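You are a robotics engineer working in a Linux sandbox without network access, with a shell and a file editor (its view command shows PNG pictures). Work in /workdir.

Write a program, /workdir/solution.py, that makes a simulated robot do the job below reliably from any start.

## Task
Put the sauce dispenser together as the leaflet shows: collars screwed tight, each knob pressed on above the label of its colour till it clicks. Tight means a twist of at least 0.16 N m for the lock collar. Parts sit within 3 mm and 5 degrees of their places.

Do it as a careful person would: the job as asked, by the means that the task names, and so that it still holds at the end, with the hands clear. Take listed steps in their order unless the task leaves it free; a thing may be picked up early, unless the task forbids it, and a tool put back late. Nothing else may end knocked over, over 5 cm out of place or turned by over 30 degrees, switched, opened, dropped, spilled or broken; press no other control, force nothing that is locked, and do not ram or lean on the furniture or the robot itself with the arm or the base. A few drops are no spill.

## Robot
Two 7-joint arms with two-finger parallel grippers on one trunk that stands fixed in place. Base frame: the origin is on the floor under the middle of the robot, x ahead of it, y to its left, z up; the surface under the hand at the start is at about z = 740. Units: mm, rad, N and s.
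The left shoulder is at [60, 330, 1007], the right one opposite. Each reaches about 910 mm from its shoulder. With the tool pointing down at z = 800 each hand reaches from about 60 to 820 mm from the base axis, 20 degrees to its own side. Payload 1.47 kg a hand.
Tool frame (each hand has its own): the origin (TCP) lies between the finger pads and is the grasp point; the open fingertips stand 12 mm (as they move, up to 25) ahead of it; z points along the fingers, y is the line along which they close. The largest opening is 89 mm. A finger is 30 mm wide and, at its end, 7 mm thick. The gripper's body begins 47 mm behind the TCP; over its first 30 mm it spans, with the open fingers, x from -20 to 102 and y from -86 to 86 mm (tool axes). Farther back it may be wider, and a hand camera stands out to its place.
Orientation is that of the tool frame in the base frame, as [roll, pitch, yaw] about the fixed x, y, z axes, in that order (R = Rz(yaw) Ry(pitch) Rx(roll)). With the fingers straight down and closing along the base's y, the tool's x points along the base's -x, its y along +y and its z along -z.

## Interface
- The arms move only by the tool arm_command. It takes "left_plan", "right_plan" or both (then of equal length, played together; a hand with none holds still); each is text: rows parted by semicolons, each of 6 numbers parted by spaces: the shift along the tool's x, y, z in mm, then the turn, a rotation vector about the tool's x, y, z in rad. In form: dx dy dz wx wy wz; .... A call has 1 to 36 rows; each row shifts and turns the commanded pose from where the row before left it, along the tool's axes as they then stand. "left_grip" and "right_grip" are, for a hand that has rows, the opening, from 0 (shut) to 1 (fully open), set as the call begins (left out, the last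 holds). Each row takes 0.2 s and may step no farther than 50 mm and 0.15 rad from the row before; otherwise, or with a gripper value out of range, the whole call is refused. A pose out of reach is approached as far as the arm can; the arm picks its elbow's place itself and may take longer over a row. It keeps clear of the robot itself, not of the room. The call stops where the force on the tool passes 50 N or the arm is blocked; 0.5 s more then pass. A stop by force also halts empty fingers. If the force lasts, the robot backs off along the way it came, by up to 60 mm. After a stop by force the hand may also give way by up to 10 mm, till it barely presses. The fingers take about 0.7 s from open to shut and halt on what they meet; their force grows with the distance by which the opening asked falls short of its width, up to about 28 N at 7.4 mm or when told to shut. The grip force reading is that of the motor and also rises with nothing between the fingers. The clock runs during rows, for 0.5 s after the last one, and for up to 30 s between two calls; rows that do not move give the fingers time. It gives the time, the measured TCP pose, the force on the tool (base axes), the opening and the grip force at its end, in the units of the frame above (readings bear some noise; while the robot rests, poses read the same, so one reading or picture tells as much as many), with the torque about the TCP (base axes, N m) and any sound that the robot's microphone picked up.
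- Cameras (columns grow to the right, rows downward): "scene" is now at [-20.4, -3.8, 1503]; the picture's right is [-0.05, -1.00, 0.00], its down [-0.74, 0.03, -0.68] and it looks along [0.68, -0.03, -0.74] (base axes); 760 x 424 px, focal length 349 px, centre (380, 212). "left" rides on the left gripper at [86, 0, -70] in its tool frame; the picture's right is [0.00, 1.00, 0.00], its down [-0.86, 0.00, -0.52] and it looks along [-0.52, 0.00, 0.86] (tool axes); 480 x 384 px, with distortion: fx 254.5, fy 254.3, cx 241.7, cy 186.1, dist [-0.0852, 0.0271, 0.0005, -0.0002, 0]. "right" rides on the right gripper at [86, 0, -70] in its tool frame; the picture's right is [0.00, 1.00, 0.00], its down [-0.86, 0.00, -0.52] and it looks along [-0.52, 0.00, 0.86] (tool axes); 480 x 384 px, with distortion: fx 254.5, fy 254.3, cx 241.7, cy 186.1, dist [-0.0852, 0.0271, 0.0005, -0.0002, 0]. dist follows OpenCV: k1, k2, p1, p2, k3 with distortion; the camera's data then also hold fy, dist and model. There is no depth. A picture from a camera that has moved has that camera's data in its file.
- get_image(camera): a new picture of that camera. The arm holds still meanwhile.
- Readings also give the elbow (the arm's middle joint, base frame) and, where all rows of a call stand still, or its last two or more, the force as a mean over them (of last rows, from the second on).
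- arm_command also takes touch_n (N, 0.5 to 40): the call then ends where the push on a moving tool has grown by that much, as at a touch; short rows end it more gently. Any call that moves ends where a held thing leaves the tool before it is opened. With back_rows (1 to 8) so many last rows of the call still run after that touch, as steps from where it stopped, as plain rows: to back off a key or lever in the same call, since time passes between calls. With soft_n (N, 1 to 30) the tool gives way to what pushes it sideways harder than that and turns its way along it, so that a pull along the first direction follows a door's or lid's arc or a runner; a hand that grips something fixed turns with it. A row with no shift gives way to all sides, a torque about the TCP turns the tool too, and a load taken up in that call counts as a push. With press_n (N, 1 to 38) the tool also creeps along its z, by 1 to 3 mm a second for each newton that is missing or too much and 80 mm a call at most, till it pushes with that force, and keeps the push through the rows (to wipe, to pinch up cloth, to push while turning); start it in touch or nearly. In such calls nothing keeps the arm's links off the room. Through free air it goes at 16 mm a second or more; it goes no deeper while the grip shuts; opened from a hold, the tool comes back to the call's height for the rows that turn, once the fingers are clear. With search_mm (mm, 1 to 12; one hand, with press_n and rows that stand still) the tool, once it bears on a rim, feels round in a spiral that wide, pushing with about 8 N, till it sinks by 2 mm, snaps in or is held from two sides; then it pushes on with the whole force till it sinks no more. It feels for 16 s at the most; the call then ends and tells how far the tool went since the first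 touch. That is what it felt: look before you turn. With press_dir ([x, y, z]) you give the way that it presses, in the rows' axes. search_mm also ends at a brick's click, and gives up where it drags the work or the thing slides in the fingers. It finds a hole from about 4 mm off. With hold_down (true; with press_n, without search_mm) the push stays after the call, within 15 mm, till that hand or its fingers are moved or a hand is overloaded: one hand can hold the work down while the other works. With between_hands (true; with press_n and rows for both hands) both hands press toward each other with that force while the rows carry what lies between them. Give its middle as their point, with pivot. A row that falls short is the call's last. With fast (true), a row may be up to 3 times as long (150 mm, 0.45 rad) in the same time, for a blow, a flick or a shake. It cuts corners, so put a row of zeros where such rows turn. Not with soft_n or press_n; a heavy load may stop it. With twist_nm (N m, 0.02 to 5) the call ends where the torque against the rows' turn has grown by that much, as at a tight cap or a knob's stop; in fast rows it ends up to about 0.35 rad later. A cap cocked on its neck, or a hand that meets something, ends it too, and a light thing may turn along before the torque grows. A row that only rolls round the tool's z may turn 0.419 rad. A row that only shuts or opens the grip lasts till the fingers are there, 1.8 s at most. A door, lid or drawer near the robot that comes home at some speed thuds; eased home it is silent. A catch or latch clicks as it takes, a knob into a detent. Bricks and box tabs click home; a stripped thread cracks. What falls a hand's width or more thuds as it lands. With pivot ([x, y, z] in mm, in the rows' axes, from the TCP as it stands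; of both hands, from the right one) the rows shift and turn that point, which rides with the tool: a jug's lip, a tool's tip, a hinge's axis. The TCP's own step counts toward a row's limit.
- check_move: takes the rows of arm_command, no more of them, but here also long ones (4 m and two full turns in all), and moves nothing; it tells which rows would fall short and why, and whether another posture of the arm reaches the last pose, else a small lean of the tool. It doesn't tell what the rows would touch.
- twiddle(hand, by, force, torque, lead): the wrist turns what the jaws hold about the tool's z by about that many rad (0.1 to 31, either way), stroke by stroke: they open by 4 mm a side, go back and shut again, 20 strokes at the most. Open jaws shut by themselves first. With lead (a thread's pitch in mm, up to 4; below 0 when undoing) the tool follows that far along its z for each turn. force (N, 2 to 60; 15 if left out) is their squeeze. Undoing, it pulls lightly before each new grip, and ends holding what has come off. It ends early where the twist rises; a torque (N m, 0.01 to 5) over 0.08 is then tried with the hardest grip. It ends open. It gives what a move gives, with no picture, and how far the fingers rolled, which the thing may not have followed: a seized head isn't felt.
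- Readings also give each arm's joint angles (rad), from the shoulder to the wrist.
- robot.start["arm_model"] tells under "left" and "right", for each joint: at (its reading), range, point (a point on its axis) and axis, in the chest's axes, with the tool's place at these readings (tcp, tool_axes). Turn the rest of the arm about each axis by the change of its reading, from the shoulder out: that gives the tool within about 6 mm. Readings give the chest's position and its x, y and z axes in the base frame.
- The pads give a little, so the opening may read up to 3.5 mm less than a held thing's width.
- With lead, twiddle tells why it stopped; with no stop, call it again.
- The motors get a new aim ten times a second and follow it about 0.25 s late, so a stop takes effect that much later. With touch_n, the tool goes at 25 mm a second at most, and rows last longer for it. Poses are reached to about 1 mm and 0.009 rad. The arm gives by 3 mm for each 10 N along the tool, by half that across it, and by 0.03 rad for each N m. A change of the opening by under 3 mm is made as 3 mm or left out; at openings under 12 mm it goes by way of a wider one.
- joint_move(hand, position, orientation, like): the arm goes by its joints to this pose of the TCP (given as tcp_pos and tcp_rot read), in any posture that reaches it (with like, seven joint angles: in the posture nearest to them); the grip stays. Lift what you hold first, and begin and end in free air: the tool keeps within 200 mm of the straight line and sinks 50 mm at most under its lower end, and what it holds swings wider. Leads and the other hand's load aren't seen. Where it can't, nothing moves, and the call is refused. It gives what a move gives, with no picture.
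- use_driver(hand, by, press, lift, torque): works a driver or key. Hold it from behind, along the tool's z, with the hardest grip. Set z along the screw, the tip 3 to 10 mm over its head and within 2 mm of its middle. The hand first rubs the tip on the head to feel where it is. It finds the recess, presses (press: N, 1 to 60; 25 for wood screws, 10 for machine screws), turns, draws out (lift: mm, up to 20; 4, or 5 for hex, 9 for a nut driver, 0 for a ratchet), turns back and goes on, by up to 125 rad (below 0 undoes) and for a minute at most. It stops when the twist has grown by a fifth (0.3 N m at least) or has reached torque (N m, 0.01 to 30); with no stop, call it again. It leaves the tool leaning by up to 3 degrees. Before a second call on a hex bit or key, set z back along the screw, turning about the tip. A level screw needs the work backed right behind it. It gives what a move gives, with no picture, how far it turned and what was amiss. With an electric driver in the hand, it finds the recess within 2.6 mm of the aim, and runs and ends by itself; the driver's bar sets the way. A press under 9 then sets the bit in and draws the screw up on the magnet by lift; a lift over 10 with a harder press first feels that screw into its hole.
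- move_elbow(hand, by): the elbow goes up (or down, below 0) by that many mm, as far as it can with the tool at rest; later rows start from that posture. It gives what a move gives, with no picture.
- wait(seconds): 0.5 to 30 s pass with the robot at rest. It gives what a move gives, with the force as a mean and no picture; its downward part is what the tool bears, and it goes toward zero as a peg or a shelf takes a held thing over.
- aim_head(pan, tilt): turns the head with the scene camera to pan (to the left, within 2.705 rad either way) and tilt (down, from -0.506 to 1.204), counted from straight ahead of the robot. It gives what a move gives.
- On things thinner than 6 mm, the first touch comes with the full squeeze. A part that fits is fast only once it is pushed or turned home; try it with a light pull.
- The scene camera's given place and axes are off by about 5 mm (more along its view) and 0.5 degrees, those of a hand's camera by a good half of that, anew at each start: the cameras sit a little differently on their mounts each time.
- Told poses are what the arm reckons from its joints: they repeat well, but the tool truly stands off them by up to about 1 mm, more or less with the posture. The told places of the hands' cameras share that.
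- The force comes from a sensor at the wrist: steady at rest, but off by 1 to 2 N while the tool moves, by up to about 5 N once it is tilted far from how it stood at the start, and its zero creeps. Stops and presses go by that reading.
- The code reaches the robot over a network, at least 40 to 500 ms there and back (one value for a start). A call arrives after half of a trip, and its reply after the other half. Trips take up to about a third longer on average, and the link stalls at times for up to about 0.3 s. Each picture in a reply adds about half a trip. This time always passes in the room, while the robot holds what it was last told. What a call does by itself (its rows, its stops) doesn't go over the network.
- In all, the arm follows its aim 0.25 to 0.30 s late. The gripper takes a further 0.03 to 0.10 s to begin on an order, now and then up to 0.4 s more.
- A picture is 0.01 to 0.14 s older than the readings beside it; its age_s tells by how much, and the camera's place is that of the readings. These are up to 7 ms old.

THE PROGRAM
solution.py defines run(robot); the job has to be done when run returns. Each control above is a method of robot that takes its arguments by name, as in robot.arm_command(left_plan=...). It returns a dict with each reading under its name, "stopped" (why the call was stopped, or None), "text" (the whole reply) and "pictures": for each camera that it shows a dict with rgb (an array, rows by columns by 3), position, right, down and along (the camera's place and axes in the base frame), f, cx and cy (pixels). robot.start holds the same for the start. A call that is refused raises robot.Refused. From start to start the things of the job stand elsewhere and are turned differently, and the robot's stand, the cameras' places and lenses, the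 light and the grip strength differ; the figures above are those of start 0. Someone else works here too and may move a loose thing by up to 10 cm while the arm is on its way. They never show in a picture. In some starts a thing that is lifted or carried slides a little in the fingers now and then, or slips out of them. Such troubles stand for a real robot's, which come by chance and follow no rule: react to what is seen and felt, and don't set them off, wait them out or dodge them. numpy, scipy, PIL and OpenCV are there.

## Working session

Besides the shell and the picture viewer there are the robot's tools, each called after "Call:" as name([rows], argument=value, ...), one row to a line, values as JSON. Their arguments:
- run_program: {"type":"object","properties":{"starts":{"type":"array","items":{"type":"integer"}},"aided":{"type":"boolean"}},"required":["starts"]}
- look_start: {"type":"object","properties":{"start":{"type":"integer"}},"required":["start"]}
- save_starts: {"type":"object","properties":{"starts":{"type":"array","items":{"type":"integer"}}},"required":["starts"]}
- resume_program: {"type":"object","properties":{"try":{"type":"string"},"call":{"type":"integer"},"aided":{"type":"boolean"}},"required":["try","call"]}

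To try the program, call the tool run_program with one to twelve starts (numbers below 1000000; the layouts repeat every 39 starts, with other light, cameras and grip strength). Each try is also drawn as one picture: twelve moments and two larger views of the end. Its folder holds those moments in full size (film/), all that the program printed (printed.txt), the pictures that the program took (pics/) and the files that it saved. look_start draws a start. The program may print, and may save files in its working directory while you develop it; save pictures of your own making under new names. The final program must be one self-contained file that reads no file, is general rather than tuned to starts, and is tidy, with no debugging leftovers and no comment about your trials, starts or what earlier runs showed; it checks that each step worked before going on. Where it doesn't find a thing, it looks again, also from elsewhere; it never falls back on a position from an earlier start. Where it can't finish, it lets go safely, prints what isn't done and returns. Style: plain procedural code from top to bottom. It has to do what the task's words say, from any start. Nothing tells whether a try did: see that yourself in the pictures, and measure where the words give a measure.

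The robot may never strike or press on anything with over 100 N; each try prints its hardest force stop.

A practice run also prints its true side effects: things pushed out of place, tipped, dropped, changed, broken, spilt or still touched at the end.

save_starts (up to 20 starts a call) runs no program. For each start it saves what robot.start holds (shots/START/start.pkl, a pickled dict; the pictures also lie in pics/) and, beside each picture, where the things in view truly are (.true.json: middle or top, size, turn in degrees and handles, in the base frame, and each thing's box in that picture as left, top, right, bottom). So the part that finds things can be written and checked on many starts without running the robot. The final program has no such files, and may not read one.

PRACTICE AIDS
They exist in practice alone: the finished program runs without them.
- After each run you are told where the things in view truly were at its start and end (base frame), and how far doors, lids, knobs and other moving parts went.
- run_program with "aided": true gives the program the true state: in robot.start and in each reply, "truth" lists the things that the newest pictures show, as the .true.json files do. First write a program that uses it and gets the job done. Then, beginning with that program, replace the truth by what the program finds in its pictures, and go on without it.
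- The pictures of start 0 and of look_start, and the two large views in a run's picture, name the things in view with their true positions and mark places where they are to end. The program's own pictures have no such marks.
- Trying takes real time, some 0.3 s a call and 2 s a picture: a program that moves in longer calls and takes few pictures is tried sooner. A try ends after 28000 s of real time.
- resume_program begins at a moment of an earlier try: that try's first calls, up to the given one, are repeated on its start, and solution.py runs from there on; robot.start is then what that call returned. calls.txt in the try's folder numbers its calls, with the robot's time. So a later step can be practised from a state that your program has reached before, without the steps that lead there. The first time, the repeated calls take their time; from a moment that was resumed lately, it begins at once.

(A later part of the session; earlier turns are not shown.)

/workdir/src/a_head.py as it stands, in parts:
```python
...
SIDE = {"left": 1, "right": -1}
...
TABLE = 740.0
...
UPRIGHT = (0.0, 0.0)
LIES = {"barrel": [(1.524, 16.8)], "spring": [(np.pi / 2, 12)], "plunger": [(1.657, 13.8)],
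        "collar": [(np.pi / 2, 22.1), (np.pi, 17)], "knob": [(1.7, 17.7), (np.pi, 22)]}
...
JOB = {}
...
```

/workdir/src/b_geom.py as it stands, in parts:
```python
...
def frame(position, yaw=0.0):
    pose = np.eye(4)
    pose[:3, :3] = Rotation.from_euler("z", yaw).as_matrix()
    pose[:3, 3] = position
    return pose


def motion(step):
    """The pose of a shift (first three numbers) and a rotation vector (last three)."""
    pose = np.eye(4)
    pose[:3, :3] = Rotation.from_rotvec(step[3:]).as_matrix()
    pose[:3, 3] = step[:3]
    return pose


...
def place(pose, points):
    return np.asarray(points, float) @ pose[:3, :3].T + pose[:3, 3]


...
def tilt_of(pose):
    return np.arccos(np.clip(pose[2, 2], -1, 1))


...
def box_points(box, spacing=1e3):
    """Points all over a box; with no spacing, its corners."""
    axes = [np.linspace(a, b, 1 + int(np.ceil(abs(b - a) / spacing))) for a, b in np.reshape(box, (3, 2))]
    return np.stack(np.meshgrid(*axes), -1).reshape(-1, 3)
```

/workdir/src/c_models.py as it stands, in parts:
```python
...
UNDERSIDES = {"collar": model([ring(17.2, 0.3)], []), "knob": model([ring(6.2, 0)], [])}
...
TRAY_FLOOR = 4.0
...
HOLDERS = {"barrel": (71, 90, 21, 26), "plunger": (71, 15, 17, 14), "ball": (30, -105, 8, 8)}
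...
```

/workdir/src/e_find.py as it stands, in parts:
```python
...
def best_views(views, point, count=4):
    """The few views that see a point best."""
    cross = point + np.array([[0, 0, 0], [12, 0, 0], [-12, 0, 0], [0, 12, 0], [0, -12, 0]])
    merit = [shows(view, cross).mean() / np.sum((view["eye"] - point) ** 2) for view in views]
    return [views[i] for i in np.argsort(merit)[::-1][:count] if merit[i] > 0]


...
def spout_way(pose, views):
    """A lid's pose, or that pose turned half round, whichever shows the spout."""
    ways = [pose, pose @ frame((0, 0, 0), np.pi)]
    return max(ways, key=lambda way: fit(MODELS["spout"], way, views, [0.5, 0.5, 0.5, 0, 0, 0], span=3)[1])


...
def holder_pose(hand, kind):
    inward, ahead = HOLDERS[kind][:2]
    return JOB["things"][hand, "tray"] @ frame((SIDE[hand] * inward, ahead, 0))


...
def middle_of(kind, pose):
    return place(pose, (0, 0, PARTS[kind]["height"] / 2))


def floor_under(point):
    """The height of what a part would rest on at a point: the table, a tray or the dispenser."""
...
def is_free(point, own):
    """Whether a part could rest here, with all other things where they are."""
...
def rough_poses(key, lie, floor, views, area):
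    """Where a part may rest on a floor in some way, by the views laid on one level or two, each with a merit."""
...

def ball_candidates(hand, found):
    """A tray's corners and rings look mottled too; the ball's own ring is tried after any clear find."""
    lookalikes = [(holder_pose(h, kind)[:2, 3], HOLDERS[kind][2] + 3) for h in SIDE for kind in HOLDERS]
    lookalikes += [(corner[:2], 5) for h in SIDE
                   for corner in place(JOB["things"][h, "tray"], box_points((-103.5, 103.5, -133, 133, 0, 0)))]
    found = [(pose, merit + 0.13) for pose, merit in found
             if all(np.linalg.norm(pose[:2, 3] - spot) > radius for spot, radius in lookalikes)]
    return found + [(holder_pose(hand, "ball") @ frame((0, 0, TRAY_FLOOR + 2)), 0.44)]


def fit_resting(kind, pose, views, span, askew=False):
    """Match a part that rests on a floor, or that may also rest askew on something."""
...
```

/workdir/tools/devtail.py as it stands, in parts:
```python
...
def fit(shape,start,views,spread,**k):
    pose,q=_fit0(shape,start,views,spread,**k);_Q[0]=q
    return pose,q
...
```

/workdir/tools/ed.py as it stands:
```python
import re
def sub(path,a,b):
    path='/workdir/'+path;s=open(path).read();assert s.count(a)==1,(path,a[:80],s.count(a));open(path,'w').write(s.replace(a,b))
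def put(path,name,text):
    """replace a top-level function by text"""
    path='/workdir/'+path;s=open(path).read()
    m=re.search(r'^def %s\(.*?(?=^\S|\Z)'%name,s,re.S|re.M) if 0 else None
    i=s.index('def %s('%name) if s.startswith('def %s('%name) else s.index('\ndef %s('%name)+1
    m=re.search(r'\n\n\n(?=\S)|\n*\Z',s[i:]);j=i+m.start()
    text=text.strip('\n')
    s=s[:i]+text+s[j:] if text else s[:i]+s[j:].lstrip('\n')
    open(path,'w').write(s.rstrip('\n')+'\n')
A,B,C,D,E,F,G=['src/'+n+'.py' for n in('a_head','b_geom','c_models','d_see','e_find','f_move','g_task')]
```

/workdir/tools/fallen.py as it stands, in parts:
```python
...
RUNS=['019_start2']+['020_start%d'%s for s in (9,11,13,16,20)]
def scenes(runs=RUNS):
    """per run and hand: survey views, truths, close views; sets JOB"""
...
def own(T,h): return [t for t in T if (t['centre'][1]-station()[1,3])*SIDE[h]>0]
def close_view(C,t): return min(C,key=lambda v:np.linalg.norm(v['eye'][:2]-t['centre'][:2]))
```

```bash
cd /workdir; cat > /tmp/e.py <<'E'
exec(open('/workdir/tools/ed.py').read())
put(E,'refined','''
def refined(kind, start, merit, views, fallen):
    """The best match near a rough pose, which leaves open which way round the part is, and its merit."""
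    middle, lying = middle_of(kind, start), tilt_of(start) > 1
    near = best_views(views, middle)
    if kind == "ball" or not near:
        return start, merit + 0.13 if near else 0.0
    turns = (0, np.pi) if lying else np.arange(4) * np.pi / 8 if kind == "barrel" else [0]
    pose, quality = max((fit_resting(kind, frame(middle, turn) @ frame(-middle) @ start, near, 4) for turn in turns),
                        key=lambda match: match[1])
    if fallen and quality > 0.2:
        askew = fit_resting(kind, pose, near, 6, askew=True)
        pose, quality = askew if askew[1] > quality + 0.08 else (pose, quality)
    if lying and kind in ("spring", "plunger"):
        # Their outlines are faint when they lie, so the look of their bodies counts too.
        quality = np.sqrt(quality * merit)
    return spout_way(pose, near) if kind == "lid" else pose, quality
''')
put(E,'ball_candidates','''
def ball_candidates(hand, found):
    """A tray's corners and rings look mottled too; the ball's own ring is tried after any clear find."""
    lookalikes = [(holder_pose(h, kind)[:2, 3], HOLDERS[kind][2] + 3) for h in SIDE for kind in HOLDERS]
    lookalikes += [(corner[:2], 5) for h in SIDE
                   for corner in place(JOB["things"][h, "tray"], box_points((-103.5, 103.5, -133, 133, 0, 0)))]
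    found = [(pose, merit) for pose, merit in found
             if all(np.linalg.norm(pose[:2, 3] - spot) > radius for spot, radius in lookalikes)]
    return found + [(holder_pose(hand, "ball") @ frame((0, 0, TRAY_FLOOR + 2)), 0.44)]
''')
put(E,'candidates','''
def around(point, reach):
    return point[0] - reach, point[0] + reach, point[1] - reach, point[1] + reach


def candidates(key, views, area, fallen=False):
    """The likely poses of a loose part, best first. Places where it was sought in vain count for less."""
    hand, kind = key
    floors, found = [TABLE + 2, floor_under(JOB["things"]["", "body"][:3, 3])], []
    for floor in floors if fallen else floors[:1]:
        for lie in [UPRIGHT] + (LIES.get(kind, [])[:1] if fallen else []):
            rough = rough_poses(key, lie, floor, views, area)[:{"lid": 2, "ball": 60}.get(kind, 7)]
            found += [refined(kind, pose, merit, views, fallen) for pose, merit in rough]
    ranked = []
    for pose, merit in ball_candidates(hand, found) if kind == "ball" else found:
        middle = middle_of(kind, pose)
        merit *= 0.6 ** sum(np.linalg.norm((middle - spot)[:2]) < 10 for spot in JOB["misses"][key])
        if merit > 0.33 and is_free(middle, key):
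            ranked.append((merit, pose))
    return [(pose,_) for _, pose in sorted(ranked, key=lambda match: -match[0])]
''')
E
python3 /tmp/e.py
cat > /tmp/a.py <<'E'
exec(open('/workdir/tools/fallen.py').read())
import time,sys
for run,h,V,T,C in scenes(RUNS[int(sys.argv[1])::2]):
    base=dict(JOB['things'])
    for t in own(T,h):
        k=KIND[t['name']]
        JOB['things']=dict(base)
        for i,o in enumerate(T):
            if o is not t: JOB['things'][str(i),'ball' if o['tilt']>30 else KIND[o['name']]]=frame((*o['centre'][:2],o['centre'][2]-(8 if o['tilt']>30 else o['size'][2]/2)))
        JOB['colour'][h]='red' if 'red' in t['name'] else 'yellow'
        v=close_view(C,t);out=[]
        if np.linalg.norm(v['eye'][:2]-t['centre'][:2])>20: continue
        for views in ([v],V+[v]):
            R=candidates((h,k),views,around(t['centre'],90),True)
            if not R: out.append('none');continue
            p,q=R[0];p2,q2=fit_resting(k,p,[v],6);u=''
            if k in UNDERSIDES and tilt_of(p2)<1:
                u=' U%.2f'%fit(UNDERSIDES[k],p2@motion([0,0,LIES[k][1][1],np.pi,0,0]),[v],[1,1,0.3,0,0,0],span=3)[1]
            out.append('d%.0f q%.2f t%.0f > d%.0f q%.2f%s'%(np.linalg.norm(middle_of(k,p)-t['centre']),q,np.degrees(tilt_of(p)),np.linalg.norm((middle_of(k,p2)-t['centre'])[:2]),q2,u))
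        print(k,run[9:],h[0],'tilt',t['tilt'],'|',' | '.join(out),flush=True)
E
(OMP_NUM_THREADS=1 python3 /tmp/a.py 0 > /tmp/o0 2>&1 & OMP_NUM_THREADS=1 python3 /tmp/a.py 1 > /tmp/o1 2>&1; wait); cat /tmp/o0 /tmp/o1 | sort | cut -c1-170
```

```text
ball 11 l tilt 17 | d0 q0.86 t0 > d1 q0.34 | d0 q0.84 t0 > d1 q0.34
ball 11 r tilt 1 | d0 q0.87 t0 > d1 q0.30 | d2 q0.84 t0 > d4 q0.23
ball 13 l tilt 107 | d0 q0.75 t0 > d3 q0.35 | d0 q0.61 t0 > d3 q0.35
ball 13 r tilt 86 | d0 q0.61 t0 > d1 q0.57 | d0 q0.55 t0 > d1 q0.57
ball 16 l tilt 3 | d0 q0.83 t0 > d4 q0.37 | d0 q0.75 t0 > d4 q0.37
ball 16 r tilt 0 | d0 q0.74 t0 > d1 q0.55 | d2 q0.65 t0 > d1 q0.56
ball 2 l tilt 1 | d0 q0.59 t0 > d1 q0.65 | d0 q0.62 t0 > d1 q0.65
ball 2 r tilt 12 | d0 q0.67 t0 > d1 q0.49 | d0 q0.57 t0 > d1 q0.49
ball 20 l tilt 18 | d0 q0.68 t0 > d2 q0.38 | d0 q0.68 t0 > d2 q0.38
ball 20 r tilt 1 | d2 q0.72 t0 > d4 q0.28 | d0 q0.68 t0 > d5 q0.50
ball 9 l tilt 29 | d2 q0.85 t0 > d1 q0.44 | d0 q0.74 t0 > d1 q0.45
ball 9 r tilt 0 | d2 q0.67 t0 > d3 q0.44 | d3 q0.65 t0 > d1 q0.48
barrel 11 l tilt 87 | d1 q0.72 t87 > d1 q0.73 | d1 q0.61 t87 > d0 q0.72
barrel 11 r tilt 0 | d1 q0.88 t0 > d1 q0.88 | d1 q0.68 t0 > d1 q0.87
barrel 13 l tilt 87 | d1 q0.72 t87 > d1 q0.73 | d1 q0.57 t87 > d1 q0.71
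barrel 13 r tilt 0 | d1 q0.82 t0 > d1 q0.82 | d1 q0.64 t0 > d1 q0.82
barrel 16 l tilt 87 | d1 q0.65 t87 > d1 q0.66 | d0 q0.62 t87 > d1 q0.66
barrel 16 r tilt 87 | d1 q0.74 t87 > d1 q0.74 | d1 q0.64 t87 > d1 q0.74
barrel 2 l tilt 87 | d1 q0.70 t87 > d1 q0.71 | d0 q0.59 t87 > d1 q0.71
barrel 2 r tilt 87 | d1 q0.70 t87 > d1 q0.70 | d1 q0.59 t87 > d1 q0.70
barrel 20 l tilt 87 | d1 q0.71 t87 > d1 q0.71 | d1 q0.59 t87 > d1 q0.71
barrel 20 r tilt 87 | d1 q0.71 t87 > d1 q0.71 | d1 q0.57 t87 > d1 q0.70
barrel 9 l tilt 84 | d1 q0.70 t85 > d1 q0.70 | d1 q0.55 t85 > d1 q0.71
barrel 9 r tilt 87 | d2 q0.75 t87 > d2 q0.75 | d1 q0.65 t87 > d2 q0.75
collar 11 l tilt 19 | d0 q0.74 t19 > d0 q0.74 U0.06 | d1 q0.73 t19 > d0 q0.72 U0.06
collar 11 r tilt 180 | none | d1 q0.53 t0 > d1 q0.49 U0.95
collar 13 l tilt 90 | d1 q0.70 t90 > d1 q0.70 | d1 q0.60 t90 > d1 q0.70
collar 13 r tilt 0 | d1 q0.59 t0 > d0 q0.59 U0.09 | d1 q0.71 t0 > d0 q0.59 U0.09
collar 16 r tilt 161 | d7 q0.47 t0 > d2 q0.48 U0.63 | d7 q0.44 t0 > d2 q0.47 U0.62
collar 16 r tilt 180 | d1 q0.69 t0 > d1 q0.69 U0.94 | d2 q0.56 t0 > d1 q0.68 U0.92
collar 2 l tilt 180 | d1 q0.55 t0 > d1 q0.55 U0.92 | d1 q0.65 t0 > d1 q0.55 U0.92
collar 2 r tilt 180 | d1 q0.56 t0 > d1 q0.56 U0.93 | d1 q0.56 t0 > d1 q0.57 U0.93
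collar 20 l tilt 0 | d1 q0.62 t0 > d0 q0.62 U0.03 | d0 q0.65 t0 > d0 q0.61 U0.03
collar 20 r tilt 16 | d2 q0.61 t16 > d1 q0.61 U0.04 | d1 q0.64 t17 > d1 q0.60 U0.04
collar 9 l tilt 166 | d2 q0.54 t3 > d1 q0.54 U0.66 | d1 q0.60 t13 > d1 q0.48 U0.91
collar 9 r tilt 180 | d2 q0.55 t0 > d1 q0.56 U0.96 | d1 q0.53 t0 > d1 q0.55 U0.95
knob 11 l tilt 180 | d9 q0.92 t4 > d0 q0.91 U0.97 | d7 q0.78 t1 > d0 q0.83 U0.95
knob 11 r tilt 0 | d1 q0.94 t0 > d1 q0.95 U0.10 | d1 q0.68 t0 > d1 q0.94 U0.11
knob 13 l tilt 0 | d1 q0.90 t0 > d0 q0.91 U0.16 | d1 q0.77 t0 > d0 q0.91 U0.16
knob 13 l tilt 0 | d1 q0.92 t0 > d1 q0.92 U0.08 | d1 q0.69 t0 > d1 q0.92 U0.10
knob 16 l tilt 157 | d4 q0.63 t8 > d4 q0.61 U0.86 | d7 q0.74 t21 > d2 q0.82 U0.96
knob 16 r tilt 180 | d10 q0.96 t2 > d1 q0.96 U0.96 | d8 q0.78 t2 > d1 q0.92 U0.97
knob 2 l tilt 0 | d1 q0.90 t0 > d0 q0.90 U0.14 | d0 q0.64 t0 > d0 q0.90 U0.13
knob 2 r tilt 0 | d1 q0.93 t0 > d1 q0.93 U0.15 | d2 q0.77 t0 > d1 q0.94 U0.15
knob 20 l tilt 0 | d1 q0.95 t0 > d1 q0.96 U0.14 | d1 q0.71 t0 > d1 q0.95 U0.14
knob 20 r tilt 0 | d1 q0.91 t0 > d1 q0.92 U0.10 | d1 q0.64 t0 > d1 q0.93 U0.11
knob 9 l tilt 0 | d2 q0.94 t0 > d1 q0.94 U0.08 | d2 q0.76 t0 > d1 q0.95 U0.08
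knob 9 r tilt 0 | d1 q0.93 t0 > d1 q0.94 U0.16 | d2 q0.66 t0 > d1 q0.96 U0.15
plunger 11 l tilt 95 | d4 q0.38 t95 > d4 q0.30 | d2 q0.45 t95 > d3 q0.32
plunger 11 r tilt 95 | d3 q0.55 t91 > d1 q0.50 | none
plunger 13 l tilt 95 | d3 q0.43 t95 > d0 q0.43 | d0 q0.53 t95 > d0 q0.42
plunger 13 r tilt 0 | d4 q0.75 t1 > d1 q0.75 | d1 q0.60 t0 > d1 q0.57
plunger 16 l tilt 95 | d1 q0.49 t95 > d0 q0.46 | d2 q0.46 t95 > d1 q0.45
plunger 16 r tilt 95 | d1 q0.57 t95 > d1 q0.51 | d1 q0.52 t95 > d1 q0.51
plunger 2 l tilt 95 | d1 q0.47 t95 > d0 q0.45 | d6 q0.39 t95 > d6 q0.37
plunger 2 r tilt 95 | d7 q0.40 t95 > d8 q0.36 | d2 q0.41 t95 > d1 q0.37
plunger 20 l tilt 95 | d3 q0.35 t95 > d4 q0.30 | d2 q0.42 t95 > d3 q0.28
plunger 20 r tilt 95 | d8 q0.52 t97 > d5 q0.43 | d3 q0.49 t95 > d4 q0.37
plunger 9 l tilt 95 | d6 q0.47 t95 > d5 q0.31 | d4 q0.48 t95 > d5 q0.37
plunger 9 r tilt 95 | d5 q0.46 t95 > d5 q0.37 | d5 q0.45 t95 > d6 q0.38
spring 11 l tilt 90 | d1 q0.55 t90 > d1 q0.46 | d1 q0.54 t90 > d1 q0.44
spring 11 r tilt 90 | d1 q0.57 t90 > d1 q0.44 | d1 q0.52 t90 > d1 q0.43
spring 13 l tilt 90 | d1 q0.52 t90 > d1 q0.41 | d1 q0.46 t90 > d2 q0.38
spring 13 r tilt 0 | d0 q0.79 t0 > d0 q0.80 | d0 q0.54 t0 > d0 q0.80
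spring 16 l tilt 0 | d1 q0.73 t0 > d1 q0.74 | d1 q0.62 t0 > d1 q0.75
spring 16 r tilt 90 | d3 q0.54 t90 > d3 q0.48 | d1 q0.48 t90 > d3 q0.47
spring 2 l tilt 90 | d2 q0.44 t90 > d2 q0.42 | d3 q0.45 t90 > d2 q0.41
spring 2 r tilt 90 | d4 q0.46 t90 > d4 q0.41 | d2 q0.44 t90 > d1 q0.41
spring 20 l tilt 0 | d1 q0.70 t0 > d1 q0.72 | d1 q0.57 t0 > d1 q0.70
spring 20 r tilt 80 | d4 q0.49 t90 > d0 q0.43 | d3 q0.47 t90 > d0 q0.43
spring 9 l tilt 90 | d1 q0.55 t90 > d2 q0.50 | d2 q0.52 t90 > d2 q0.49
spring 9 r tilt 90 | d0 q0.42 t90 > d0 q0.33 | d1 q0.42 t90 > d1 q0.40
```

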